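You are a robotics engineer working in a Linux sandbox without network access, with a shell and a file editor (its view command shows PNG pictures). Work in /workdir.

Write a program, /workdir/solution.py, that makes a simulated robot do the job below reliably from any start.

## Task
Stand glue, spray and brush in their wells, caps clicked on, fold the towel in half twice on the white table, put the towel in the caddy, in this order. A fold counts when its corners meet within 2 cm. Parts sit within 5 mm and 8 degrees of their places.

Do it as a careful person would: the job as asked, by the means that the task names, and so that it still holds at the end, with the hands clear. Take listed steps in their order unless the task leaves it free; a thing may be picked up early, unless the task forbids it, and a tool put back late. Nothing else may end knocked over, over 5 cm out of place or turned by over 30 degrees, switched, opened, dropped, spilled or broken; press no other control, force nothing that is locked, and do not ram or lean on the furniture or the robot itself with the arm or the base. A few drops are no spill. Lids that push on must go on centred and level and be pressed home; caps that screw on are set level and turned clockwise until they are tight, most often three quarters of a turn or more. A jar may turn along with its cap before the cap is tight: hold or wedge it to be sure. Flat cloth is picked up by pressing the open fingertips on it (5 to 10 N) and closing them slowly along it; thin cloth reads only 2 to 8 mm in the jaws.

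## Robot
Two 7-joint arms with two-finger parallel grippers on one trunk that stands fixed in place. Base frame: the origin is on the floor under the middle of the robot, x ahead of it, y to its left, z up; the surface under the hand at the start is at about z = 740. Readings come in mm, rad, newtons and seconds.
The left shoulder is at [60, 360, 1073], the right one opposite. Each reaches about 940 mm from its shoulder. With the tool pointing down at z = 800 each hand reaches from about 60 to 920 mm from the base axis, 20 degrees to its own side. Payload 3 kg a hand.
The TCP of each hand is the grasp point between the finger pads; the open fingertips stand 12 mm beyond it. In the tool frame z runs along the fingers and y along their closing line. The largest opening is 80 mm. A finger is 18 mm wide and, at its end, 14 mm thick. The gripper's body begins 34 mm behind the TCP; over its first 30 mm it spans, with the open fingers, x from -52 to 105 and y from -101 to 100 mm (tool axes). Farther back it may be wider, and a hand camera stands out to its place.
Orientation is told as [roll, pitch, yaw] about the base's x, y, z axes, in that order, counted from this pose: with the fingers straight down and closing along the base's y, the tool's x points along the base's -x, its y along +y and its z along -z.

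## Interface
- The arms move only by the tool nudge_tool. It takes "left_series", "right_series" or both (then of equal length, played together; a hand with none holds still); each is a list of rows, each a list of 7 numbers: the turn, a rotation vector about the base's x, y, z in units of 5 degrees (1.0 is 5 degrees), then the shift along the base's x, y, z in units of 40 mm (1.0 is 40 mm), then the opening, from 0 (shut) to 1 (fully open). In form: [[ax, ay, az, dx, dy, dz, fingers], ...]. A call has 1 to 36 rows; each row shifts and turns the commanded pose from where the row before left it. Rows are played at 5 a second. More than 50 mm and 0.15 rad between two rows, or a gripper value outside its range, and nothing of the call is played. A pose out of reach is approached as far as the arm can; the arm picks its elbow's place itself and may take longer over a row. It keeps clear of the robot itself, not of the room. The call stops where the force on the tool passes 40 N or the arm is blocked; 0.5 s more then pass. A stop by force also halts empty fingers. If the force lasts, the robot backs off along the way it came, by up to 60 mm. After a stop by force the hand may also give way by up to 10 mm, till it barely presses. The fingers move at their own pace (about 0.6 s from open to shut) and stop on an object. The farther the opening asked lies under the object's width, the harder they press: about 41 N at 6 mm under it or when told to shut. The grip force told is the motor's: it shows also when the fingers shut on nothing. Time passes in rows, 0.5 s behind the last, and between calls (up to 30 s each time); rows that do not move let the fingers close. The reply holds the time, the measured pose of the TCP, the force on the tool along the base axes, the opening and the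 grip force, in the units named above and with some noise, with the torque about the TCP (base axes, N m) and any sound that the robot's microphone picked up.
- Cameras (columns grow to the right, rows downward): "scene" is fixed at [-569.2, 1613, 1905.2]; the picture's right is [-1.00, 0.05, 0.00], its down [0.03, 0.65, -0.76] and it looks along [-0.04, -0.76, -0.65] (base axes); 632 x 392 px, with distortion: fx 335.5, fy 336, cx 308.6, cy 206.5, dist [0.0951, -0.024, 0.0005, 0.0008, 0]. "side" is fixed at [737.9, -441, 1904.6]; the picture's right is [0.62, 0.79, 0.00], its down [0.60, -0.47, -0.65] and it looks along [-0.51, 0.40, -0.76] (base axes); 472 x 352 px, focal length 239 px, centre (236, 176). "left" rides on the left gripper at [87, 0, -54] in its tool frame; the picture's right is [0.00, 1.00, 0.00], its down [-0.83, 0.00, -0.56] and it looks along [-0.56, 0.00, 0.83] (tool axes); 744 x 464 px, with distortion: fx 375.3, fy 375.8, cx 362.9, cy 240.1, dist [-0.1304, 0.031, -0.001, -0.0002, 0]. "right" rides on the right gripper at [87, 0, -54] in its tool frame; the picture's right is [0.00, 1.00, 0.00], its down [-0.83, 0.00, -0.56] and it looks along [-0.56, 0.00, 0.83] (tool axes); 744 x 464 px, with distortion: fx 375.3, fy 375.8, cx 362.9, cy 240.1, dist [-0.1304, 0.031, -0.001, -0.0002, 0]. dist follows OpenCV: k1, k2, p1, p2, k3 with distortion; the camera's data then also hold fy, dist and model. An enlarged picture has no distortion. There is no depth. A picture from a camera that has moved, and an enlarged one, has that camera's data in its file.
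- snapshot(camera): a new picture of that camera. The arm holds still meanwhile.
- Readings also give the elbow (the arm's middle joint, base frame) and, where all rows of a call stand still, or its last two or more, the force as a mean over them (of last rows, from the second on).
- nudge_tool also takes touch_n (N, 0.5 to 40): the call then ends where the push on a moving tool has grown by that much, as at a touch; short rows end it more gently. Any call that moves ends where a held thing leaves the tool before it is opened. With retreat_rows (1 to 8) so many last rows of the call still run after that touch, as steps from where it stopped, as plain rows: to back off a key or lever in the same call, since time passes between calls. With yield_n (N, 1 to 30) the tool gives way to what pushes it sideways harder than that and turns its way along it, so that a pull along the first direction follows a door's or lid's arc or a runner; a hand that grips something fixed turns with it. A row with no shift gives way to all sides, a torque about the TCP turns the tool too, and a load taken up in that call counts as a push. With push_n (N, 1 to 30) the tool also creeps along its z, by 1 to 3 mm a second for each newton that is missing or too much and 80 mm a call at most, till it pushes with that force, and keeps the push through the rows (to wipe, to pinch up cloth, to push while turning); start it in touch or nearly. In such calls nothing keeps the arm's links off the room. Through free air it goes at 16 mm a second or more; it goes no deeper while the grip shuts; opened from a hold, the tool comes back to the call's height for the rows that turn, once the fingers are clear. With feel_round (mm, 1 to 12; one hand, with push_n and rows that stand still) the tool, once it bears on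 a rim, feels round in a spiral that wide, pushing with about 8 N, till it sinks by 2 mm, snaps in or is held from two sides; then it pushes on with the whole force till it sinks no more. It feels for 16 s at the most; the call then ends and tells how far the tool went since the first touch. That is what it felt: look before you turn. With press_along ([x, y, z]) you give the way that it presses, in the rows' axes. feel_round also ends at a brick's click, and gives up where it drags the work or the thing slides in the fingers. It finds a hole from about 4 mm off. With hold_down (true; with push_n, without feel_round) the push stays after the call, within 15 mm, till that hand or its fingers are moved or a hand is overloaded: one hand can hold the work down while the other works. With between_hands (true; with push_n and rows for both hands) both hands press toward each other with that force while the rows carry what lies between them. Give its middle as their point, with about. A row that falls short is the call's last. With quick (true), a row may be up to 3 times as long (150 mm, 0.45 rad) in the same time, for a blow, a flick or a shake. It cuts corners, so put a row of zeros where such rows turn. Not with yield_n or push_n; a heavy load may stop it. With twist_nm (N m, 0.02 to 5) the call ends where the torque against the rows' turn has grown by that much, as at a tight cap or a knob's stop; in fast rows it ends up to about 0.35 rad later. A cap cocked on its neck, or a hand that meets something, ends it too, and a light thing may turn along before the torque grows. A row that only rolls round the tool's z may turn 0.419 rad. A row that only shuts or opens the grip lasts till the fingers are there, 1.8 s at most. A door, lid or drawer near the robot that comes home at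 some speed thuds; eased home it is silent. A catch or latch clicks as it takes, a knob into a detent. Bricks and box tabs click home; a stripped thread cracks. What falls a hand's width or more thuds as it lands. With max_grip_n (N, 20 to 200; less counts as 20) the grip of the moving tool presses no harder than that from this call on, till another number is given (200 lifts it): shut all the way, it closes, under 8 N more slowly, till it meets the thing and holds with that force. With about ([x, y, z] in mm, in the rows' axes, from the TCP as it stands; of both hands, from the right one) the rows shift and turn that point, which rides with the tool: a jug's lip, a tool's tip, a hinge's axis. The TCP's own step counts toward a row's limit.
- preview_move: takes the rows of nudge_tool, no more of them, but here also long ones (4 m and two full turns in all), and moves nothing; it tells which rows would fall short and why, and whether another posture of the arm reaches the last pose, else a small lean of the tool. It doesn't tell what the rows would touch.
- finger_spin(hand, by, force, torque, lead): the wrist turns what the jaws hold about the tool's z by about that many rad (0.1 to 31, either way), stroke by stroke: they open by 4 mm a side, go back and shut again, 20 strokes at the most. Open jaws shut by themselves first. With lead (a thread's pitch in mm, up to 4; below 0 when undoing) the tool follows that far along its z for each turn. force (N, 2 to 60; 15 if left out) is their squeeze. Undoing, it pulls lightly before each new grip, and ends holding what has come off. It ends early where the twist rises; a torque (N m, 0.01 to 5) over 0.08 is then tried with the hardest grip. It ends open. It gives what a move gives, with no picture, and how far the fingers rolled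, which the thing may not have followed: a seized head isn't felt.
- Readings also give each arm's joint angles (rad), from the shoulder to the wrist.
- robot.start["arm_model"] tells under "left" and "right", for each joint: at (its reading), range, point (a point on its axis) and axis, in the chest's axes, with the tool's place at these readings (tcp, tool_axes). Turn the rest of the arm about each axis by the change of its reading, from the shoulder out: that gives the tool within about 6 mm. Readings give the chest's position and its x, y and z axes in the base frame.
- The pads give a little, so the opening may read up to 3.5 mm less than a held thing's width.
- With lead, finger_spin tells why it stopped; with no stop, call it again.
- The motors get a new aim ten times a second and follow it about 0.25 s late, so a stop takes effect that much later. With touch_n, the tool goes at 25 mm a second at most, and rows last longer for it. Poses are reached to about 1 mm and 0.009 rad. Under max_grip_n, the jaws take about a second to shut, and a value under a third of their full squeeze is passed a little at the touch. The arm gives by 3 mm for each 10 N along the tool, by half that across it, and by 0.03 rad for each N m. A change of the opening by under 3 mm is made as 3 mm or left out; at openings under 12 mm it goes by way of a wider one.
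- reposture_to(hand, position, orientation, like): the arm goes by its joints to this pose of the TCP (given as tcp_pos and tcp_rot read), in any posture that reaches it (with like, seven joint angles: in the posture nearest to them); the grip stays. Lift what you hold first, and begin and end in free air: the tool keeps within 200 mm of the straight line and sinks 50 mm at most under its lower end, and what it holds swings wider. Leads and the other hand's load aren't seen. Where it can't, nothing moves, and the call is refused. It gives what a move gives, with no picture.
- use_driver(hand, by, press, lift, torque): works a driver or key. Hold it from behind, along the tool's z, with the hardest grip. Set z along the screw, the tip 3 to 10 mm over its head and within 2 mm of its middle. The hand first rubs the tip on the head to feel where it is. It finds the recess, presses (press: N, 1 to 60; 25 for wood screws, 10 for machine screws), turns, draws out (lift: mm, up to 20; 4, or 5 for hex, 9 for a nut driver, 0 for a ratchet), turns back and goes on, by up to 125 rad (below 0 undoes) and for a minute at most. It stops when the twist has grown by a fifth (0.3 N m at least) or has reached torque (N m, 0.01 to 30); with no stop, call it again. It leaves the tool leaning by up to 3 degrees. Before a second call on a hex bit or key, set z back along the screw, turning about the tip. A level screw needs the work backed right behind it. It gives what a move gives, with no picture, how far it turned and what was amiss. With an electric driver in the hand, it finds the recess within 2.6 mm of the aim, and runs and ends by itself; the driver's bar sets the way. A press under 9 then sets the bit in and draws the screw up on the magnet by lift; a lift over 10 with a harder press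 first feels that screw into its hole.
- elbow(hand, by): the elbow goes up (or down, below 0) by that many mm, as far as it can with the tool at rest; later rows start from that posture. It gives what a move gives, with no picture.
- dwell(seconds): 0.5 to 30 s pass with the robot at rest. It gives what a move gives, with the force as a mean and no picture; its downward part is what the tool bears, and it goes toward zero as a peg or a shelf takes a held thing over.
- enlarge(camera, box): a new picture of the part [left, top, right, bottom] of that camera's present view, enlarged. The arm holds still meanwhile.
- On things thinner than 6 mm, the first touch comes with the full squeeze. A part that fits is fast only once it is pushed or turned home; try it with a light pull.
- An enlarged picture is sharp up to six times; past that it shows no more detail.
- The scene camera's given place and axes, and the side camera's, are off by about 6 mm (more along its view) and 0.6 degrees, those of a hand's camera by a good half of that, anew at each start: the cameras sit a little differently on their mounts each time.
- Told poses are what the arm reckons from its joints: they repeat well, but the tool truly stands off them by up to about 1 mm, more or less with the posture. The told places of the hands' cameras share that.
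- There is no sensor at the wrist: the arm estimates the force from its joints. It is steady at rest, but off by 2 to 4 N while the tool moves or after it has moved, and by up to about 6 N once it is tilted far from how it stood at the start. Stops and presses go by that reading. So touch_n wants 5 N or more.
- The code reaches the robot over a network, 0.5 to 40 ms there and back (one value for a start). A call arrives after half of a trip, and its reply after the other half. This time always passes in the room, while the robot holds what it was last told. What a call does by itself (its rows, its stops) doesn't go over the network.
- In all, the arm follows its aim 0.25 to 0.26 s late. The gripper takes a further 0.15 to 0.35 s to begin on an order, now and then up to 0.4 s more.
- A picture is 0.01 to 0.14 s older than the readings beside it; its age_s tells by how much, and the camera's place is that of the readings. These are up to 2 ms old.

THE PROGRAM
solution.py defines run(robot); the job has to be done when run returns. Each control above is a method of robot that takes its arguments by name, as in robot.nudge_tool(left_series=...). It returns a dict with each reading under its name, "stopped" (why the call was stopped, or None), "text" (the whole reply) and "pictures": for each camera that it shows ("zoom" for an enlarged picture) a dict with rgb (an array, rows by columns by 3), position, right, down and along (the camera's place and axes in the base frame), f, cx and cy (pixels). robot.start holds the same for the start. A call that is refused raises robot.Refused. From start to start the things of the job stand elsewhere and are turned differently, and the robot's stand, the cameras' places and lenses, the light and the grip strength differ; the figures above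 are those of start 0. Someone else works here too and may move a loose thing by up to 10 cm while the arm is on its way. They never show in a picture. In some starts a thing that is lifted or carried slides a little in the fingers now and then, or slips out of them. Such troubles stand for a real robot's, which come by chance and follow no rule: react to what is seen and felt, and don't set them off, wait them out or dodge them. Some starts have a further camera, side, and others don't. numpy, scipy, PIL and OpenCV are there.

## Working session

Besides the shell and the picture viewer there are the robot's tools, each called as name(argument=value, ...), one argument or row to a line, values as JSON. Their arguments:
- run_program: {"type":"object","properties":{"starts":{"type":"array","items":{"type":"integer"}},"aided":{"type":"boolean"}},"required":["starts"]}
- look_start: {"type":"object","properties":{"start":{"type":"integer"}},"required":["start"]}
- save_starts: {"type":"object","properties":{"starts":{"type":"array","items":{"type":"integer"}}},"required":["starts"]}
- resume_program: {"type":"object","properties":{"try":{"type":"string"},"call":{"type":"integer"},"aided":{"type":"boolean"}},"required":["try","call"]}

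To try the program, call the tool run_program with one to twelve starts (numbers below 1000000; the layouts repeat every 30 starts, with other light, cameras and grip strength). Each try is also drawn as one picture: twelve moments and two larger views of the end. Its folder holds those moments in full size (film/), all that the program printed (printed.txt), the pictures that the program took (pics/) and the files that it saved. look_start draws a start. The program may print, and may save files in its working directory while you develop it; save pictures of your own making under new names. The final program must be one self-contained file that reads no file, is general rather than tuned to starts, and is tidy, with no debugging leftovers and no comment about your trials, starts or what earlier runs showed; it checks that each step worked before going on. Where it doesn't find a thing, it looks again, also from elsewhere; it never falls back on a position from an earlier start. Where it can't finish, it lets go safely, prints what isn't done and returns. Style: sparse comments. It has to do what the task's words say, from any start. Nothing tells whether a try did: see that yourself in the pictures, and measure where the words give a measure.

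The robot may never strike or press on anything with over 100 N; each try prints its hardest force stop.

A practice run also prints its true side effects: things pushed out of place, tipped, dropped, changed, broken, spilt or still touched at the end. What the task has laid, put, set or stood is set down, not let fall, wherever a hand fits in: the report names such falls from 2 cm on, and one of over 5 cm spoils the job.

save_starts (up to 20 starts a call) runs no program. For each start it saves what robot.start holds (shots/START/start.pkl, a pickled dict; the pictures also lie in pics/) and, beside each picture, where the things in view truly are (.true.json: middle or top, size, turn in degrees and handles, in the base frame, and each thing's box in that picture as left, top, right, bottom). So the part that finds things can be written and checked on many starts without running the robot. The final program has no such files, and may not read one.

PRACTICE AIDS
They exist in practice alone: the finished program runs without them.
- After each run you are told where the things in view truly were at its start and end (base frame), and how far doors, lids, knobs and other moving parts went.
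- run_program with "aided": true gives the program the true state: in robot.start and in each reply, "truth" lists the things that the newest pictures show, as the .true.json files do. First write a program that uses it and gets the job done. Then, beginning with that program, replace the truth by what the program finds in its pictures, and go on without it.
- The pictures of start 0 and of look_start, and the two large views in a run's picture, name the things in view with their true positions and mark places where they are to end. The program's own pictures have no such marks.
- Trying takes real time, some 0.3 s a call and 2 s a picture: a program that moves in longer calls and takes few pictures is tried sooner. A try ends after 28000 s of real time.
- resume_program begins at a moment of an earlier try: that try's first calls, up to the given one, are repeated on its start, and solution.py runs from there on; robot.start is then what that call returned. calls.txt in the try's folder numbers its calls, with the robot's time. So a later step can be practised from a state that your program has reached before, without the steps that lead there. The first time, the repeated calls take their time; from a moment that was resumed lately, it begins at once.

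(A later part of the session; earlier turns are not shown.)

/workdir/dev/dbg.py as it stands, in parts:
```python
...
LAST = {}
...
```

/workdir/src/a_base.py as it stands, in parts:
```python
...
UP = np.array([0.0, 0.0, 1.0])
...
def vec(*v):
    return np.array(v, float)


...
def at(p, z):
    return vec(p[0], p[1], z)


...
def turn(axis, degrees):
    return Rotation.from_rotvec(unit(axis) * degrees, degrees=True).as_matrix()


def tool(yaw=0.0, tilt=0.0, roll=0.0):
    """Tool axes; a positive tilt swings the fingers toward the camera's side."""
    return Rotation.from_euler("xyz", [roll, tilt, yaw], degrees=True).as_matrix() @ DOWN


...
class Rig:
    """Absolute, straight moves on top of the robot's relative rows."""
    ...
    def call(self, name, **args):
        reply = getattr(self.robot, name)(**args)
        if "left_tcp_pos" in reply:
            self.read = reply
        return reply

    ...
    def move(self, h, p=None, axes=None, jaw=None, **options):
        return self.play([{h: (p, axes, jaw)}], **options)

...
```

View /workdir/view/a.png

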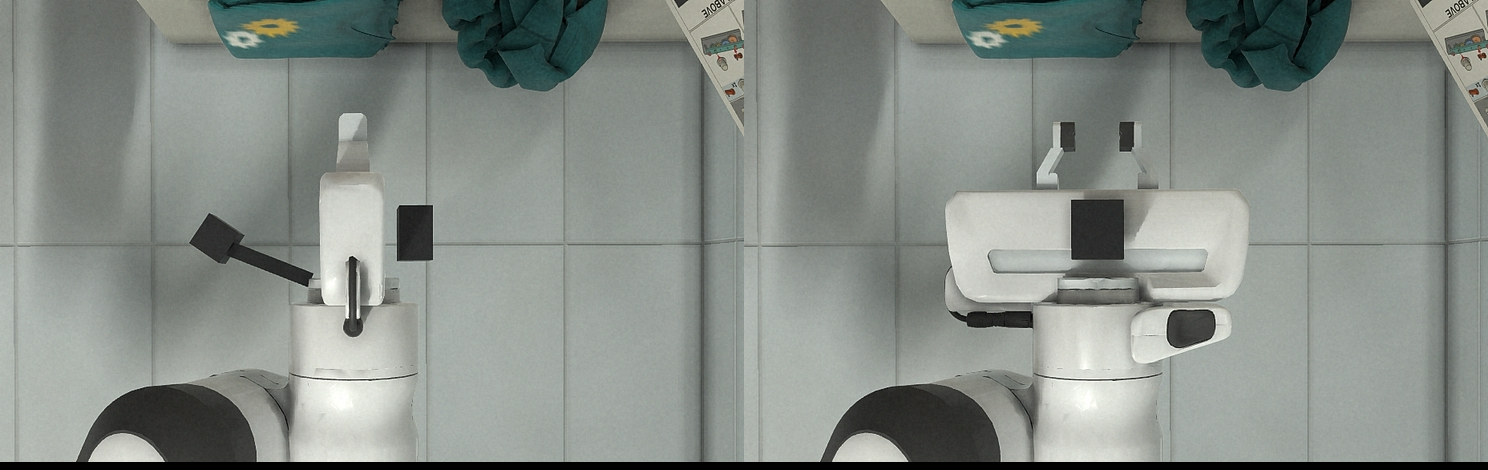

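```bash
cd /workdir && ls && ls src dev runs && cat src/a_base.py src/b_view.py dev/dbg.py
```

```text
dev
pics
runs
shots
solution.py
src
start0
view
dev:
base0.py
dbg.py
e1.py
e10.py
e2.py
e3.py
e4.py
e5.py
e6.py
e7.py
e8.py
e9.py
last.sh
mont.py
tops.py
truth0.py

runs:
003_start0
004_start0
005_start0
006_start0
007_start0
008_start0
009_start1
009_start2
009_start6
009_start7
010_start7
011_start0
011_start1
011_start12
011_start15
011_start2
011_start5
011_start7
011_start9
012_start0
013_start0

src:
a_base.py
b_view.py
"""Stow glue, spray and brush in the caddy, fold the towel twice and lay it in the tray."""
import itertools
import math

import cv2
import numpy as np
from scipy import ndimage
from scipy.optimize import least_squares
from scipy.spatial.transform import Rotation

HANDS = ("left", "right")
SIDE = {"left": 1.0, "right": -1.0}
OTHER = {"left": "right", "right": "left"}
DOWN = np.diag([-1.0, 1.0, -1.0])
UP = np.array([0.0, 0.0, 1.0])
TABLE = 740.0
TIP = 12.0
FULL = 80.0


class Failed(Exception):
    """A step that could not be brought about."""


# ---------------------------------------------------------------- geometry

def vec(*v):
    return np.array(v, float)


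def norm(v):
    return float(np.linalg.norm(v))


def unit(v):
    return np.asarray(v, float) / max(norm(v), 1e-9)


def at(p, z):
    return vec(p[0], p[1], z)


def heading(v):
    return math.degrees(math.atan2(v[1], v[0]))


def toward(degrees):
    return vec(math.cos(math.radians(degrees)), math.sin(math.radians(degrees)), 0)


def wrap(degrees, period=360.0):
    return (degrees + period / 2) % period - period / 2


def turn(axis, degrees):
    return Rotation.from_rotvec(unit(axis) * degrees, degrees=True).as_matrix()


def tool(yaw=0.0, tilt=0.0, roll=0.0):
    """Tool axes; a positive tilt swings the fingers toward the camera's side."""
    return Rotation.from_euler("xyz", [roll, tilt, yaw], degrees=True).as_matrix() @ DOWN


def twist(a, b):
    return Rotation.from_matrix(b @ a.T).as_rotvec()


# ---------------------------------------------------------------- motion

class Rig:
    """Absolute, straight moves on top of the robot's relative rows."""

    def __init__(self, robot):
        self.robot = robot
        self.read = robot.start
        self.aim = {}
        self.jaw = {h: min(FULL, self.width(h)) for h in HANDS}
        for h in HANDS:
            self.sync(h)

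    def pos(self, h):
        return vec(*self.read[h + "_tcp_pos"])

    def axes(self, h):
        return Rotation.from_euler("xyz", self.read[h + "_tcp_rot"]).as_matrix() @ DOWN

    def width(self, h):
        return float(self.read[h + "_gripper_width"])

    def force(self, h):
        return vec(*self.read[h + "_wrist_force"])

    def joints(self, h):
        return vec(*self.read[h + "_joint angles"])

    def sync(self, h):
        self.aim[h] = (self.pos(h), self.axes(h))

    def call(self, name, **args):
        reply = getattr(self.robot, name)(**args)
        if "left_tcp_pos" in reply:
            self.read = reply
        return reply

    def rows(self, legs, speed, spin):
        """Rows for legs of the form {hand: (position, axes, opening)}; None keeps a value."""
        hands = [h for h in HANDS if any(h in leg for leg in legs)]
        state = {h: (*self.aim[h], self.jaw[h]) for h in hands}
        rows = {h: [] for h in hands}
        for leg in legs:
            count, goal = leg.get("rows", 1), {}
            for h in hands:
                wish = (*leg.get(h, ()), None, None, None)
                goal[h] = tuple(old if new is None else new for old, new in zip(state[h], wish))
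                count = max(count, math.ceil(norm(goal[h][0] - state[h][0]) * 5 / leg.get("speed", speed) - 1e-6),
                            math.ceil(norm(twist(state[h][1], goal[h][1])) / spin - 1e-6))
            for h in hands:
                step = [*np.degrees(twist(state[h][1], goal[h][1])) / (5 * count),
                        *(goal[h][0] - state[h][0]) / (40 * count)]
                jaws = np.linspace(state[h][2], goal[h][2], count + 1)[1:] if leg.get("slow") else [goal[h][2]] * count
                rows[h] += [[*map(float, step), float(np.clip(j / FULL, 0, 1))] for j in jaws]
            state = goal
        return rows

    def play(self, legs, speed=230.0, spin=0.145, **options):
        """Runs the legs; returns why they were stopped, or None."""
        rows = self.rows(legs, speed, spin)
        total = len(next(iter(rows.values())))
        size = math.ceil(total / math.ceil(total / 36))
        for first in range(0, total, size):
            part = {h: r[first:first + size] for h, r in rows.items()}
            reply = self.call("nudge_tool", **{h + "_series": r for h, r in part.items()}, **options)
            for h, r in part.items():
                p, axes = self.aim[h]
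                for row in r:
                    p = p + 40 * vec(*row[3:6])
                    axes = Rotation.from_rotvec(5 * vec(*row[:3]), degrees=True).as_matrix() @ axes
                self.aim[h] = (p, axes)
                self.jaw[h] = FULL * (r[0] if reply["stopped"] else r[-1])[6]
                if reply["stopped"] or "push_n" in options or h + " hand out of reach" in reply["text"]:
                    self.sync(h)
            if reply["stopped"]:
                return reply["stopped"]
        return None

    def move(self, h, p=None, axes=None, jaw=None, **options):
        return self.play([{h: (p, axes, jaw)}], **options)

    def shift(self, h, by, **options):
        return self.move(h, self.aim[h][0] + by, **options)

    def grip(self, h, jaw, **options):
        self.play([{h: (None, None, jaw)}], **options)
        return self.width(h)

    def wait(self, seconds):
        self.call("dwell", seconds=seconds)


# ---------------------------------------------------------------- pictures

class View:
    """A picture with its camera model."""

    def __init__(self, picture):
        self.rgb = np.ascontiguousarray(picture["rgb"][..., :3], dtype=np.uint8)
        self.told = (vec(*picture["position"]),
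                     Rotation.from_matrix(np.array([picture[k] for k in ("right", "down", "along")]).T).as_matrix())
        self.eye, self.axes = self.told
        self.lens = np.array([[picture["f"], 0, picture["cx"]], [0, picture.get("fy", picture["f"]), picture["cy"]], [0, 0, 1]])
        self.dist = vec(*picture.get("dist", [0] * 5))

    def mount(self, error):
        """Applies a mounting error: a shift and a small turn in the camera's own axes."""
        eye, axes = self.told
        self.eye = eye + axes @ error[:3]
        self.axes = axes @ Rotation.from_rotvec(error[3:6]).as_matrix()
        return self

    def project(self, points):
        q = (np.asarray(points, float) - self.eye) @ self.axes
        depth = np.maximum(q[..., 2], 1e-3)
        x, y = np.clip(q[..., 0] / depth, -2, 2), np.clip(q[..., 1] / depth, -2, 2)
        k1, k2, p1, p2, k3 = self.dist
        r = x * x + y * y
        gain = 1 + r * (k1 + r * (k2 + r * k3))
        u = x * gain + 2 * p1 * x * y + p2 * (r + 2 * x * x)
        v = y * gain + p1 * (r + 2 * y * y) + 2 * p2 * x * y
        return np.stack([self.lens[0, 0] * u + self.lens[0, 2], self.lens[1, 1] * v + self.lens[1, 2]], -1)

    def rays(self, pixels):
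        pixels = np.asarray(pixels, float).reshape(-1, 1, 2)
        flat = cv2.undistortPointsIter(pixels, self.lens, self.dist, None, None, (cv2.TERM_CRITERIA_COUNT, 20, 0))
        return np.c_[flat.reshape(-1, 2), np.ones(len(flat))] @ self.axes.T

    def on_level(self, pixels, z):
        rays = self.rays(pixels)
        return self.eye + rays * ((z - self.eye[2]) / rays[:, 2:])

    def sample(self, image, points, outside=0):
        uv = self.project(points).astype(np.float32)
        return cv2.remap(image, uv[..., 0], uv[..., 1], cv2.INTER_LINEAR, borderValue=outside)


class Chart:
    """A level grid on the table: rows run along x, columns along y."""

    def __init__(self, low, high, cell):
        self.low, self.cell = vec(*low[:2]), cell
        self.x, self.y = np.meshgrid(np.arange(low[0], high[0], cell), np.arange(low[1], high[1], cell), indexing="ij")

    def points(self, z):
        return np.dstack([self.x, self.y, np.full(self.x.shape, z)])

    def place(self, contour):
        return self.low + self.cell * np.asarray(contour, float).reshape(-1, 2)[:, ::-1]

    def index(self, places):
        return np.round((np.asarray(places)[..., :2] - self.low) / self.cell).astype(int)


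def balanced(rgb):
    """The picture with its bright, dull parts (the table) made neutral grey of level 1."""
    image = rgb.astype(np.float32)
    top, low = image.max(2), image.min(2)
    dull = (top - low < 0.3 * top) & (top < 250)
    if dull.sum() < 500:
        return image / 160
    bright = dull & (top >= np.percentile(top[dull], 55))
    return image / np.median(image[bright], axis=0)


def orangeness(image):
    """Above 0 on the towel."""
    r, g, b = np.moveaxis(cv2.GaussianBlur(image, (0, 0), 0.7), -1, 0)
    r = np.maximum(r, 0.04)
    return np.minimum.reduce([0.62 - b / r, 0.74 - g / r, 3 * (g - b) / r - 0.15])


def blobs(mask, least):
    count, labels, stats, _ = cv2.connectedComponentsWithStats(mask.astype(np.uint8), connectivity=4)
    order = sorted(range(1, count), key=lambda k: -stats[k, cv2.CC_STAT_AREA])
    return [labels == k for k in order if stats[k, cv2.CC_STAT_AREA] >= least]


def outline(mask):
    contours, _ = cv2.findContours(mask.astype(np.uint8), cv2.RETR_EXTERNAL, cv2.CHAIN_APPROX_NONE)
    return max(contours, key=len).reshape(-1, 2)

import time as _time, pickle as _pickle
def log(*a):
    with open('log.txt', 'a') as f: print(*a, file=f)
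_call = Rig.call
_N = [0]
LAST = {}
def _dbg_call(self, name, **args):
    t = _time.time()
    L = _call(self, name, **args)
    if name != 'preview_move': _N[0] += 1
    if L.get('truth'):
        LAST.update({t_['name'] + ('T' if 'top' in t_ else ''): t_ for t_ in L['truth']})
    s = '#%d %s w%.1f' % (_N[0], name, _time.time() - t)
    if 'time' in L:
        s += ' t%.1f' % L['time']
        for h in HANDS:
            if h + '_series' in args or args.get('hand') == h or name == 'dwell':
                s += ' | %s %s r%s F%s w%.1f g%.0f' % (h[0].upper(), L[h + '_tcp_pos'], np.round(np.degrees(L[h + '_tcp_rot'])).astype(int).tolist(), L[h + '_wrist_force'], L[h + '_gripper_width'], L[h + '_grip_force'])
        known = ('stops so far', 'time', 'left_', 'right_', 'chest', 'left joints allow', 'right joints allow')
        extra = [l for l in L['text'].split('\n') if not l.startswith(known)]
        if extra: s += ' !! ' + ' / '.join(extra)
    elif name == 'preview_move':
        s += ' ' + L['text']
    else:
        s += ' ' + str(args)
    log(s)
    return L
Rig.call = _dbg_call
def corners(rig, cam='scene', fresh=True):
    if fresh: rig.call('snapshot', camera=cam)
    t = LAST.get('towel')
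    if t is None: return None
    log('   own', [[int(v) for v in c] for c in t['own_corners']], 'open', t.get('lies_open'), 'top', t.get('top_z'), {k: v for k, v in t.items() if k not in ('own_corners', 'lies_open', 'top_z', 'name', 'corners', 'centre')})
    return np.array(t['own_corners'])
```

```bash
cd /workdir && cat dev/e8.py; cat dev/tops.py dev/mont.py dev/last.sh dev/truth0.py
```

```text
EYE = vec(87, 0, -54)
K=[0]
class Shape:
    def __init__(s, v, note=''):
        ch = Chart((200, -760), (900, 120), 1.0)
        o = v.sample(orangeness(balanced(v.rgb)), ch.points(742), -1)
        m = ndimage.binary_fill_holes(blobs(o > 0, 3000)[0])
        ol = outline(m)
        s.c = ch.place(ol); s.area = m.sum() / 9e4; s.mid = ch.place(np.argwhere(m).mean(0)[::-1])[0]
        ap = cv2.approxPolyDP(ol, 6, True).reshape(-1, 2)
        s.poly = ch.place(ap)
        P = s.poly
        sg = np.sign(np.sum(P[:, 0] * np.roll(P[:, 1], -1) - P[:, 1] * np.roll(P[:, 0], -1)))
        if sg < 0: s.poly = P = P[::-1]
        n = len(P)
        s.ang = np.array([(heading(P[k - 1] - P[k]) - heading(P[(k + 1) % n] - P[k])) % 360 for k in range(n)])
        im = v.sample(v.rgb, ch.points(742)).copy()
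        for p, a in zip(P, s.ang):
            i = ch.index(p); cv2.circle(im, (int(i[1]), int(i[0])), 3, (0, 255, 0), 2); cv2.putText(im, '%d' % a, (int(i[1]) - 40, int(i[0]) + 15), 0, 0.6, (0, 120, 0), 2)
        t = LAST.get('towel')
        if t:
            log('   own', np.array(t['own_corners']).astype(int).tolist(), t['lies_open'], t['top_z'])
            for k, q in enumerate(t['own_corners']):
                i = ch.index(q); cv2.circle(im, (int(i[1]), int(i[0])), 4, (0, 0, 255), 2); cv2.putText(im, '%d:%d' % (k, q[2] - 740), (int(i[1]) + 5, int(i[0])), 0, 0.6, (0, 0, 255), 2)
        s.im, s.ch, s.k = im, ch, K[0]; K[0] += 1
        s.save(note)
    def save(s, note, pts=()):
        im = s.im.copy()
        for p in pts:
            i = s.ch.index(p); cv2.circle(im, (int(i[1]), int(i[0])), 8, (255, 0, 255), 2)
        i = s.ch.index(s.mid)
        im = cv2.getRectSubPix(im, (480, 480), (float(i[1]), float(i[0])))
        cv2.putText(im, '%s %.2f' % (note, s.area), (150, 30), 0, 0.9, (255, 255, 0), 2)
        cv2.imwrite('top_%02d.png' % s.k, im[..., ::-1])
def look(g, p, note='', height=520):
    R = tool(0, 25)
    g.play([{'right': (at(p, TABLE + height) - R @ EYE, R, 80), 'left': (vec(420, 170, 1000), tool(-90, -10))}])
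    return Shape(View(g.call('snapshot', camera='right')['pictures']['right']), note)
def pinch(g, grabs, jaw=30):
    g.play([{h: (at(p, max(860, min(1000, g.aim[h][0][2] - 150))), R, jaw) for h, (p, R) in grabs.items()}, {h: (at(p, 775),) for h, (p, R) in grabs.items()}, {**{h: (at(p, 758),) for h, (p, R) in grabs.items()}, 'speed': 60}])
    g.play([{**{h: () for h in grabs}, 'rows': 3}], push_n=7)
    g.play([{h: (None, None, 0) for h in grabs}], push_n=7)
    for k in range(2):
        if all(g.read[h + '_grip_force'] > 15 for h in grabs): break
        g.play([{h: (g.aim[h][0] + vec(0, 0, 2), None, 0) for h in grabs}])
    g.play([{h: (g.aim[h][0] + vec(0, 0, 25), None, 0) for h in grabs}])
    return all(g.width(h) > 0.8 for h in grabs)
def letgo(g, hands):
    g.play([{h: (None, None, 30) for h in hands}])
    g.play([{h: (at(g.aim[h][0], 860),) for h in hands}])
def near(yaw, mid=0):
    return mid + wrap(yaw - mid, 180)
def lay1(g, h, length, x0, y):
    stop = g.play([{h: (vec(x0, y, 740 + length + 20), tool(0))}, {h: (vec(x0 + 60, y, 740 + length - 50),), 'speed': 180}, {h: (vec(x0 + length + 10, y, 790),), 'speed': 180},  {h: (vec(x0 + length + 30, y, 765),), 'speed': 100}])
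    letgo(g, [h])
def pair(mid, u, d, z, tilt):
    return {'left': (at(mid + u[:2] * d / 2, z), tool(heading(u) - 180, tilt)), 'right': (at(mid - u[:2] * d / 2, z), tool(heading(u), tilt))}
def lay2(g, xe, y, length, tilt):
    a, b = g.aim['left'][0][:2], g.aim['right'][0][:2]
    d = norm(a - b); u = unit(a - b); mid = (a + b) / 2
    legs = []
    goal = vec(xe - length - 40, y)
    for f in np.linspace(0, 1, 5)[1:]:
        legs.append(pair(mid + f * (goal - mid), toward(heading(u) + f * wrap(90 - heading(u))), d, 785 + f * (length - 20), tilt))
    Y = toward(90)
    legs += [{**pair(vec(xe - length + 20, y), Y, d, 740 + length - 30, tilt), 'speed': 180}, {**pair(vec(xe - 30, y), Y, d, 785, tilt), 'speed': 180}, {**pair(vec(xe, y), Y, d, 760, tilt), 'speed': 100}]
    g.play(legs)
    letgo(g, HANDS)
def grab_edge(g, a, b, inward, tilt, along=14, deep=12):
    if a[1] < b[1]: a, b = b, a
    u = unit(a - b)
    pr = pair((a + b) / 2 + deep * inward, u, norm(a - b) - 2 * along, 0, tilt)
    return pinch(g, pr)
def square(s):
    rect = cv2.minAreaRect(s.c.astype(np.float32))
    box = cv2.boxPoints(rect).astype(float)
    cs = np.array([s.c[np.argmax(s.c @ unit(b - box.mean(0)))] for b in box])
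    return box, cs, rect[1]
def run(robot):
    g = Rig(robot)
    g.call('snapshot', camera='scene'); g.call('snapshot', camera='side')
    tx, ty = LAST['white tableT']['top'][:2]
    cd = LAST['caddyT']; Rz = turn(UP, cd['yaw'])
    ymin = min((vec(*cd['top']) + Rz @ vec(a, b, 0))[1] for a in (-110, 110) for b in (-110, 170))
    x0 = tx - 395; y = min(ymin - 190, -170)
    tilt = -15 if int(cd['top'][0]) % 2 else 0
    log('zone', x0, y, 'tilt', tilt)
    xe = x0 + 325
    s = look(g, vec(x0 + 220, ty - 20))
    laid = False
    for it in range(7):
        box, cs, size = square(s)
        if s.area > 0.93 and max(np.linalg.norm(box - cs, axis=1)) < 22: break
        P, n = s.poly, len(s.poly)
        best = None
        for k in range(n):
            a, b = P[k], P[(k + 1) % n]; l = norm(a - b)
            ra, rb = [math.exp(-((s.ang[j % n] - 90) / 18) ** 2) for j in (k, k + 1)]
            if l > 320 or l < 130 or max(s.ang[k], s.ang[(k + 1) % n]) > 170: continue
            score = max(ra, rb) * l / 300 + (ra * rb if l > 275 else 0)
            score *= 1 - 0.3 * abs(unit(a - b)[0])
            if max(a[0], b[0]) > x0 + 360: score *= 0.3
            if best is None or score > best[0]: best = (score, a, b)
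        if laid and best and best[0] > 0.2:
            _, a, b = best
            s.save('two %.2f' % best[0], (a, b))
            u = unit(b - a)
            if grab_edge(g, a, b, vec(-u[1], u[0]), tilt):
                lay2(g, xe, y, 300, tilt)
            else:
                letgo(g, HANDS); log('MISS2')
            s = look(g, vec(xe - 140, y))
        else:
            tip = s.c[np.argmax(np.linalg.norm(s.c - s.mid, axis=1))] if not laid else s.c[np.argmin(s.c[:, 0])]
            d = unit(s.c[np.linalg.norm(s.c - tip, axis=1) < 40].mean(0) - tip)
            s.save('one', (tip,))
            if pinch(g, {'right': (tip + 16 * d, tool(near(heading(d))))}):
                lay1(g, 'right', 400, x0, y - 20); laid = True
            else:
                letgo(g, ['right']); log('MISS1')
            s = look(g, vec(x0 + 230, y))
    else:
        return
    log('FLAT after', it)
    order = np.argsort(cs[:, 0]); nearc, farc = cs[order[:2]], cs[order[2:]]
    nearc = nearc[np.argsort(-nearc[:, 1])]; farc = farc[np.argsort(-farc[:, 1])]
    back = unit(nearc.mean(0) - farc.mean(0))
    s.save('fold1', farc)
    if not grab_edge(g, farc[0], farc[1], back, tilt): return letgo(g, HANDS)
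    u = unit(nearc[0] - nearc[1]); d = norm(g.aim['left'][0] - g.aim['right'][0])
    m0, m1 = farc.mean(0) + 12 * back, nearc.mean(0) - 12 * back
    legs = [pair(m0 + (m1 - m0) * f, u, d, 758 + 95 * math.sin(math.pi * f) ** 0.8, tilt) for f in (0.15, 0.3, 0.5, 0.7, 0.85, 0.95, 0.9999)]
    g.play(legs, speed=150)
    g.call('snapshot', camera='left')
    letgo(g, HANDS)
    s = look(g, nearc.mean(0) - 75 * back, height=400)
    box, cs, size = square(s)
    order = np.argsort(cs[:, 1]); rc, lc = cs[order[:2]].mean(0), cs[order[2:]].mean(0)
    d = unit(lc - rc)
    s.save('fold2', [rc])
    R = tool(heading(d) - 90)
    if not pinch(g, {'right': (rc + 12 * d, R)}, jaw=40): return letgo(g, ['right'])
    m0, m1 = rc + 12 * d, lc - 12 * d
    R = tool(heading(d) - 90)
    g.play([{'right': (at(m0 + (m1 - m0) * f, 762 + 95 * math.sin(math.pi * f) ** 0.8),)} for f in (0.15, 0.3, 0.5, 0.7, 0.85, 0.95, 0.9999)], speed=150)
    letgo(g, ['right'])
    s = look(g, lc - 75 * d, 'end', height=400)
import sys, glob, re
from PIL import Image, ImageDraw
# tops.py runprefix size [starts...]
pre=sys.argv[1]; w=int(sys.argv[2]); only=sys.argv[3:]
ds=sorted(glob.glob(f'/workdir/runs/{pre}_start*'),key=lambda d:int(d.split('start')[-1]))
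if only: ds=[d for d in ds if d.split('start')[-1] in only]
rows=[sorted(glob.glob(d+'/top_*.png')) for d in ds]
cols=min(max(map(len,rows)),1900//w)
lines=[(d,r[i:i+cols]) for d,r in zip(ds,rows) for i in range(0,len(r),cols)]
W=Image.new('RGB',(w*cols,w*len(lines)))
for j,(d,r) in enumerate(lines):
    for i,f in enumerate(r):
        im=Image.open(f).resize((w,w),Image.LANCZOS); ImageDraw.Draw(im).text((2,2),d.split('start')[-1]+'/'+f[-6:-4],fill=(255,0,0)); W.paste(im,(w*i,w*j))
W.save('/workdir/view/a.png'); print(W.size)
import sys, glob
from PIL import Image, ImageDraw
def mont(files, out, cols=2, w=None, crop=None):
    ims=[Image.open(f).convert('RGB') for f in files]
    if crop: ims=[i.crop(crop) for i in ims]
    w=w or max(i.width for i in ims)
    ims=[i.resize((w,round(i.height*w/i.width)),Image.LANCZOS) for i in ims]
    h=max(i.height for i in ims); rows=(len(ims)+cols-1)//cols
    W=Image.new('RGB',(w*cols,h*rows))
    for k,(i,f) in enumerate(zip(ims,files)):
        ImageDraw.Draw(i).text((3,2),f.split('/')[-1][:-4],fill=(255,255,0))
        W.paste(i,(w*(k%cols),h*(k//cols)))
    W.save(out)
if __name__=='__main__':
    mont(sys.argv[4:], '/workdir/view/'+sys.argv[1]+'.png', int(sys.argv[2]), int(sys.argv[3]) or None)
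#!/bin/bash
# usage: last.sh n cols width
cd /workdir; d=$(ls -d runs/* | tail -1); echo $d; date; cd $d/pics; python3 /workdir/dev/mont.py a ${2:-3} ${3:-560} $(ls *.png | grep -v ^000 | tail -${1:-9})
import pickle, json, glob, numpy as np
def things(i):
    th={}
    for f in sorted(glob.glob(f'/workdir/shots/{i}/pics/*.true.json')):
        for t in json.load(open(f))['things']:
            th[t['name']+('T' if 'top' in t else '')]=t
    return th
if __name__=='__main__':
  for i in range(30):
    th=things(i)
    s=pickle.load(open(f'shots/{i}/start.pkl','rb'))
    c=th['caddyT']; a=np.radians(c['yaw']); R=np.array([[np.cos(a),np.sin(a)],[-np.sin(a),np.cos(a)]])
    rel={n[:9]:tuple(np.round(R@(np.array(th[n]['centre'][:2])-c['top'][:2])).astype(int).tolist()) for n in ['glue stick','bed spray','nozzle brush','glue cap','spray cap'] if n in th}
    print(i,'cad',[int(v) for v in c['top'][:2]],int(c['yaw']),'tab',[int(v) for v in th['white tableT']['top']],'tow',[int(v) for v in th['towel']['centre']] if 'towel' in th else None,th.get('towel',{}).get('lies_open'),list(rel.values()),'side' in s['pictures'], [int(v) for v in s['left_tcp_pos']], [int(v) for v in s['right_tcp_pos']])
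```

```bash
cd /workdir && python3 dev/truth0.py; ls shots/0/pics; cat shots/0/pics/*left.true.json | head -80
```

```text
0 cad [480, 129] 7 tab [646, -183, 740] tow [480, -156, 765] 0.18 [(62, 55), (-61, 56), (-1, -62), (-60, -5), (62, -5)] True [550, 260, 990] [501, -169, 1072]
1 cad [461, 220] 127 tab [646, -233, 740] tow [453, -236, 766] 0.2 [(62, 54), (-60, 55), (-1, -63), (-60, -5), (62, -6)] True [591, 354, 1021] [568, -116, 1078]
2 cad [457, 165] -133 tab [646, -333, 740] tow [454, -276, 763] 0.25 [(62, 55), (-60, 55), (-1, -62), (-60, -4), (62, -5)] True [538, 263, 1031] [628, -271, 984]
3 cad [424, 41] 8 tab [646, -233, 740] tow [467, -154, 767] 0.2 [(62, 55), (-60, 56), (-1, -63), (62, -5)] True [556, 304, 1023] [497, -161, 1070]
4 cad [397, 94] -97 tab [646, -333, 740] tow [459, -289, 765] 0.23 [(62, 55), (-60, 55), (0, -63), (62, -5)] True [578, 280, 1068] [556, -183, 1038]
5 cad [539, 390] 141 tab [696, -183, 740] tow [531, -126, 766] 0.19 [(61, 56), (-60, 55), (0, -62), (-60, -5), (62, -4)] True [511, 475, 1053] [520, 20, 1026]
6 cad [548, 102] 84 tab [696, -283, 740] tow [477, -239, 763] 0.23 [(62, 56), (-60, 55), (0, -62), (-60, -5), (62, -5)] True [511, 197, 993] [549, -226, 985]
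7 cad [470, 284] 165 tab [646, -183, 740] tow [466, -181, 764] 0.23 [(62, 55), (-59, 56), (-1, -63), (-60, -5), (62, -5)] True [394, 360, 1056] [483, -47, 1005]
8 cad [629, 24] 1 tab [746, -283, 740] tow [586, -267, 765] 0.2 [(63, 55), (-59, 56), (-1, -63), (-60, -4), (62, -5)] True [629, 270, 1031] [465, -257, 997]
9 cad [477, 267] 85 tab [646, -183, 740] tow [431, -160, 764] 0.25 [(62, 55), (-59, 56), (-1, -62), (-60, -4), (63, -6)] True [432, 450, 1022] [657, -104, 1054]
10 cad [509, 303] 174 tab [646, -183, 740] tow [415, -184, 766] 0.18 [(63, 55), (-60, 55), (-1, -63), (-60, -4), (62, -6)] True [500, 478, 991] [480, -63, 1003]
11 cad [468, 179] -14 tab [696, -133, 740] tow [515, -121, 764] 0.22 [(61, 56), (-60, 55), (-1, -63), (62, -4)] True [545, 379, 1073] [652, -175, 1064]
12 cad [471, 236] -128 tab [696, -283, 740] tow [514, -253, 767] 0.19 [(61, 55), (-60, 54), (-1, -63), (-61, -5), (62, -5)] True [476, 254, 1079] [665, -162, 992]
13 cad [389, 223] -21 tab [646, -134, 740] tow [480, -170, 768] 0.18 [(62, 55), (-60, 55), (0, -63), (-60, -5), (62, -5)] True [401, 410, 1070] [481, -58, 1039]
14 cad [629, 150] 69 tab [646, -233, 740] tow [466, -280, 767] 0.22 [(62, 55), (-60, 55), (0, -63), (-59, -5), (62, -5)] True [542, 267, 1037] [648, -201, 984]
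15 cad [503, 101] 13 tab [646, -333, 740] tow [471, -377, 763] 0.24 [(62, 55), (-60, 55), (0, -63), (-61, -5), (61, -5)] True [522, 194, 1067] [581, -256, 986]
16 cad [461, 104] -14 tab [646, -283, 740] tow [436, -273, 767] 0.21 [(62, 55), (-60, 55), (-1, -63), (-61, -5), (61, -5)] True [484, 268, 1001] [494, -234, 1026]
17 cad [637, 154] 156 tab [746, -283, 740] tow [550, -275, 766] 0.19 [(62, 55), (-60, 56), (-1, -63), (-61, -4), (62, -5)] True [478, 231, 1053] [483, -187, 1023]
18 cad [609, 52] 75 tab [746, -333, 740] tow [586, -317, 765] 0.2 [(62, 56), (-61, 54), (-1, -63), (-61, -6), (61, -4)] True [591, 178, 987] [635, -265, 1074]
19 cad [520, 318] 163 tab [646, -233, 740] tow [439, -152, 771] 0.18 [(62, 56), (-60, 55), (0, -63), (-59, -5), (62, -4)] True [423, 358, 994] [623, -4, 1047]
20 cad [423, 280] -176 tab [646, -233, 740] tow [458, -222, 766] 0.2 [(62, 55), (-59, 55), (-1, -63), (-60, -5), (62, -5)] True [467, 366, 1046] [625, -41, 1049]
21 cad [451, 188] -127 tab [646, -233, 740] tow [437, -252, 765] 0.21 [(62, 56), (-60, 55), (0, -63), (-60, -5), (62, -4)] True [561, 317, 1089] [574, -211, 1055]
22 cad [607, 249] 84 tab [646, -183, 740] tow [452, -137, 764] 0.18 [(62, 55), (-60, 55), (0, -62), (-60, -5), (62, -5)] True [512, 435, 1077] [651, -151, 993]
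23 cad [460, 327] 163 tab [646, -134, 740] tow [434, -120, 768] 0.21 [(62, 56), (-60, 56), (-1, -63), (-60, -5), (62, -5)] True [405, 460, 1012] [572, -14, 984]
24 cad [461, 90] -20 tab [646, -283, 740] tow [457, -262, 765] 0.17 [(62, 55), (-60, 55), (0, -63), (-60, -5), (62, -5)] True [629, 270, 1010] [567, -267, 988]
25 cad [443, 211] -99 tab [646, -233, 740] tow [466, -269, 766] 0.2 [(62, 55), (-59, 55), (0, -63), (-60, -4), (62, -4)] True [521, 378, 1068] [665, -165, 1086]
26 cad [566, 139] -96 tab [746, -283, 740] tow [566, -277, 763] 0.24 [(62, 55), (-60, 55), (0, -63), (-61, -5), (62, -5)] True [573, 275, 1071] [534, -129, 1044]
27 cad [630, 152] 104 tab [646, -333, 740] tow [446, -291, 770] 0.18 [(62, 55), (-59, 55), (0, -63), (-60, -5), (63, -5)] True [518, 250, 1032] [531, -146, 994]
28 cad [626, 251] 137 tab [696, -283, 740] tow [518, -308, 765] 0.24 [(61, 54), (-60, 54), (-1, -64), (-60, -6), (61, -6)] True [511, 336, 1019] [495, -173, 984]
29 cad [517, 195] 155 tab [646, -333, 740] tow [450, -352, 766] 0.23 [(61, 55), (-61, 54), (0, -63), (-60, -6), (62, -5)] True [609, 313, 1008] [464, -222, 1050]
000_left.json
000_left.png
000_left.true.json
000_right.json
000_right.png
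000_right.true.json
000_scene.json
000_scene.png
000_scene.true.json
000_side.json
000_side.png
000_side.true.json
{"time_s": 0.0, "things": [{"name": "glue stick", "centre": [535.0, 191.0, 786.0], "size": [26.0, 26.0, 84.0], "yaw": 7.0, "tilt": 0, "foot_top_z": [744.0, 828.0], "box": [233, 80, 292, 143]}, {"name": "bed spray", "centre": [413.0, 177.0, 792.0], "size": [33.0, 33.0, 96.0], "yaw": 7.0, "tilt": 0, "foot_top_z": [744.0, 840.0]}, {"name": "nozzle brush", "centre": [487.0, 67.0, 752.0], "size": [30.0, 16.0, 103.0], "yaw": 97.0, "tilt": 90, "foot_top_z": [744.0, 760.0], "box": [63, -12, 158, 117]}, {"name": "glue cap", "centre": [421.0, 117.0, 757.0], "size": [26.0, 26.0, 27.0], "yaw": 7.0, "tilt": 0, "foot_top_z": [744.0, 771.0]}, {"name": "spray cap", "centre": [542.0, 132.0, 760.0], "size": [33.0, 33.0, 32.0], "yaw": 7.0, "tilt": 0, "foot_top_z": [744.0, 776.0], "box": [168, 86, 225, 142]}, {"name": "towel", "centre": [480.0, -156.0, 765.0], "corners": [[407.0, -207.0, 741.0], [498.0, -250.0, 758.0], [510.0, -47.0, 748.0], [465.0, -49.0, 741.0]], "top_z": 810.0, "own_corners": [[434.0, -187.0, 760.0], [498.0, -250.0, 758.0], [407.0, -207.0, 741.0], [508.0, -67.0, 741.0]], "lies_open": 0.18, "box": [-25, 31, -2, 85]}, {"name": "white table", "top": [646.0, -183.0, 740.0], "size": [1213.0, 790.0], "yaw": -90.0}, {"name": "caddy", "top": [480.0, 129.0, 744.0], "size": [208.0, 208.0], "yaw": 7.0}, {"name": "caddy", "centre": [476.0, 159.0, 756.0], "size": [220.0, 280.0, 32.0], "yaw": 7.0, "tilt": 0, "foot_top_z": [740.0, 772.0], "box": [8, -20, 428, 188]}, {"name": "box leaflet", "centre": [935.0, 157.0, 873.0], "size": [420.0, 193.0, 265.0], "yaw": -90.0, "tilt": 0, "foot_top_z": [740.0, 1005.0], "box": [110, 341, 463, 497]}, {"name": "fan carrier", "centre": [636.0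, 639.0, 764.0], "size": [180.0, 44.0, 48.0], "yaw": 0.0, "tilt": 0, "foot_top_z": [740.0, 788.0], "box": [668, 123, 753, 296]}]}
```

View /workdir/start0/pics/000_left.png

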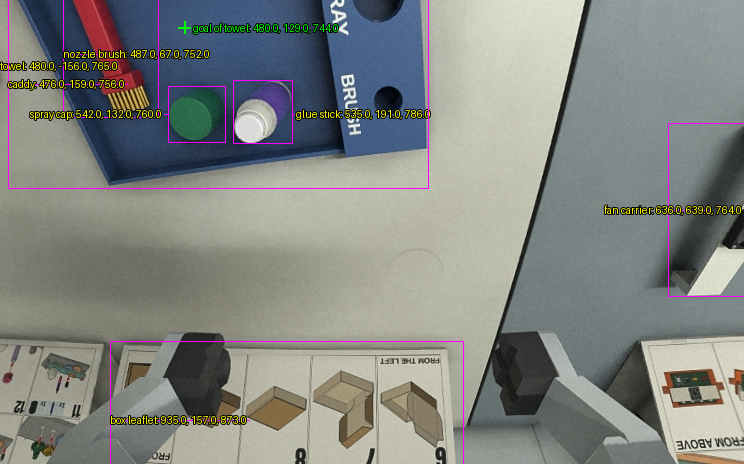

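View /workdir/start0/pics/000_scene.png

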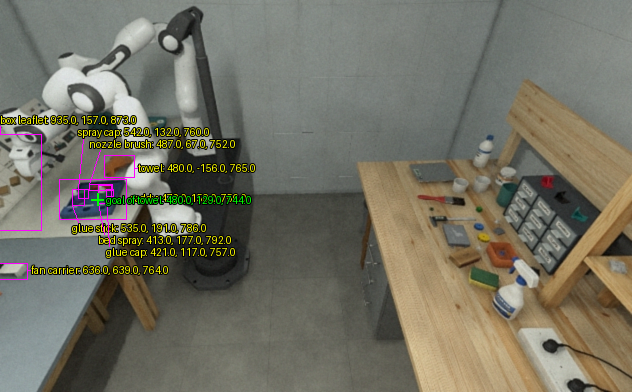

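```bash
cd /workdir && cat > dev/e11.py <<'EOF'
EYE = vec(87, 0, -54)
def run(robot):
    g = Rig(robot)
    g.call('snapshot', camera='scene'); g.call('snapshot', camera='side')
    cd = LAST['caddyT']; c = vec(*cd['top']); Rz = turn(UP, cd['yaw'])
    mid = c + Rz @ vec(0, 30, 0)
    shots = []
    def shot(eye, R, zoom=()):
        g.move('left', eye - R @ EYE, R, 80)
        r = g.call('snapshot', camera='left'); shots.append((r['pictures']['left'], dict(LAST)))
        for box in zoom:
            r = g.call('enlarge', camera='left', box=box); shots.append((r['pictures']['zoom'], dict(LAST)))
    g.move('right', vec(450, -300, 1050))
    shot(at(mid, 1100), tool(0, 34))
    shot(at(mid, 1000), tool(0, 34))
    shot(at(mid + Rz @ vec(0, 105, 0), 950), tool(0, 34))
    shot(at(mid + vec(-170, 0, 0), 1000), tool(0, 0))
    shot(at(mid + vec(0, 170, 0), 1000), tool(-90, 0))
    shot(at(mid + vec(0, 260, 0), 900), tool(-90, -25), [[200, 120, 540, 330]])
    shot(at(mid + vec(0, -170, 0), 1000), tool(90, 0))
    _pickle.dump(shots, open('shots.pkl', 'wb'))
EOF
cat src/a_base.py src/b_view.py dev/dbg.py dev/e11.py > solution.py
```

```text
(no output)
```

run_program(
  starts=[0],
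  aided=true,
)

```text
start 0: the program ran to its end; ended at 18 s after 18 calls; force stops 0; side effects: none; picture: runs/014_start0/film.png
truly, at the start (base frame, mm): glue stick middle [535.0, 191.0, 786.0], turned 7.0 degrees; bed spray middle [413.0, 177.0, 792.0], turned 7.0 degrees; nozzle brush middle [487.0, 67.0, 752.0], turned 97.0 degrees; glue cap middle [421.0, 117.0, 757.0], turned 7.0 degrees; spray cap middle [542.0, 132.0, 760.0], turned 7.0 degrees; towel middle [480.0, -156.0, 765.0], its own corners [[434.0, -187.0, 760.0], [498.0, -250.0, 758.0], [407.0, -207.0, 741.0], [508.0, -67.0, 741.0]], 18% lying open; white table top [646.0, -183.0, 740.0], turned -90.0 degrees; caddy top [480.0, 129.0, 744.0], turned 7.0 degrees; caddy middle [476.0, 159.0, 756.0], turned 7.0 degrees; box leaflet middle [935.0, 157.0, 873.0], turned -90.0 degrees; fan carrier middle [636.0, 639.0, 764.0], turned 0.0 degrees
truly, at the end (base frame, mm): glue stick middle [535.0, 191.0, 786.0], turned 7.0 degrees; bed spray middle [413.0, 177.0, 792.0], turned 7.0 degrees; nozzle brush middle [487.0, 67.0, 752.0], turned 97.0 degrees; glue cap middle [421.0, 117.0, 757.0], turned 7.0 degrees; spray cap middle [542.0, 132.0, 760.0], turned 7.0 degrees; towel middle [480.0, -156.0, 765.0], its own corners [[434.0, -187.0, 760.0], [498.0, -250.0, 758.0], [407.0, -207.0, 741.0], [508.0, -67.0, 741.0]], 18% lying open; white table top [646.0, -183.0, 740.0], turned -90.0 degrees; caddy top [480.0, 129.0, 744.0], turned 7.0 degrees; caddy middle [476.0, 159.0, 756.0], turned 7.0 degrees; folded teal t-shirt middle [461.0, -641.0, 771.0], turned -89.0 degrees
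```

```bash
cd /workdir && ls runs/014_start0/pics; grep -i "reach\|stop" runs/014_start0/log.txt | cut -c1-300; cd runs/014_start0/pics; python3 /workdir/dev/mont.py a 2 744 $(ls *left.png *zoom*.png | grep -v ^000)
```

```text
000_left.json
000_left.png
000_right.json
000_right.png
000_scene.json
000_scene.png
000_side.json
000_side.png
001_scene.json
001_scene.png
002_side.json
002_side.png
005_left.json
005_left.png
007_left.json
007_left.png
010_left.json
010_left.png
012_left.json
012_left.png
014_left.json
014_left.png
017_left.json
017_left.png
018_zoom.json
018_zoom.png
021_left.json
021_left.png
```

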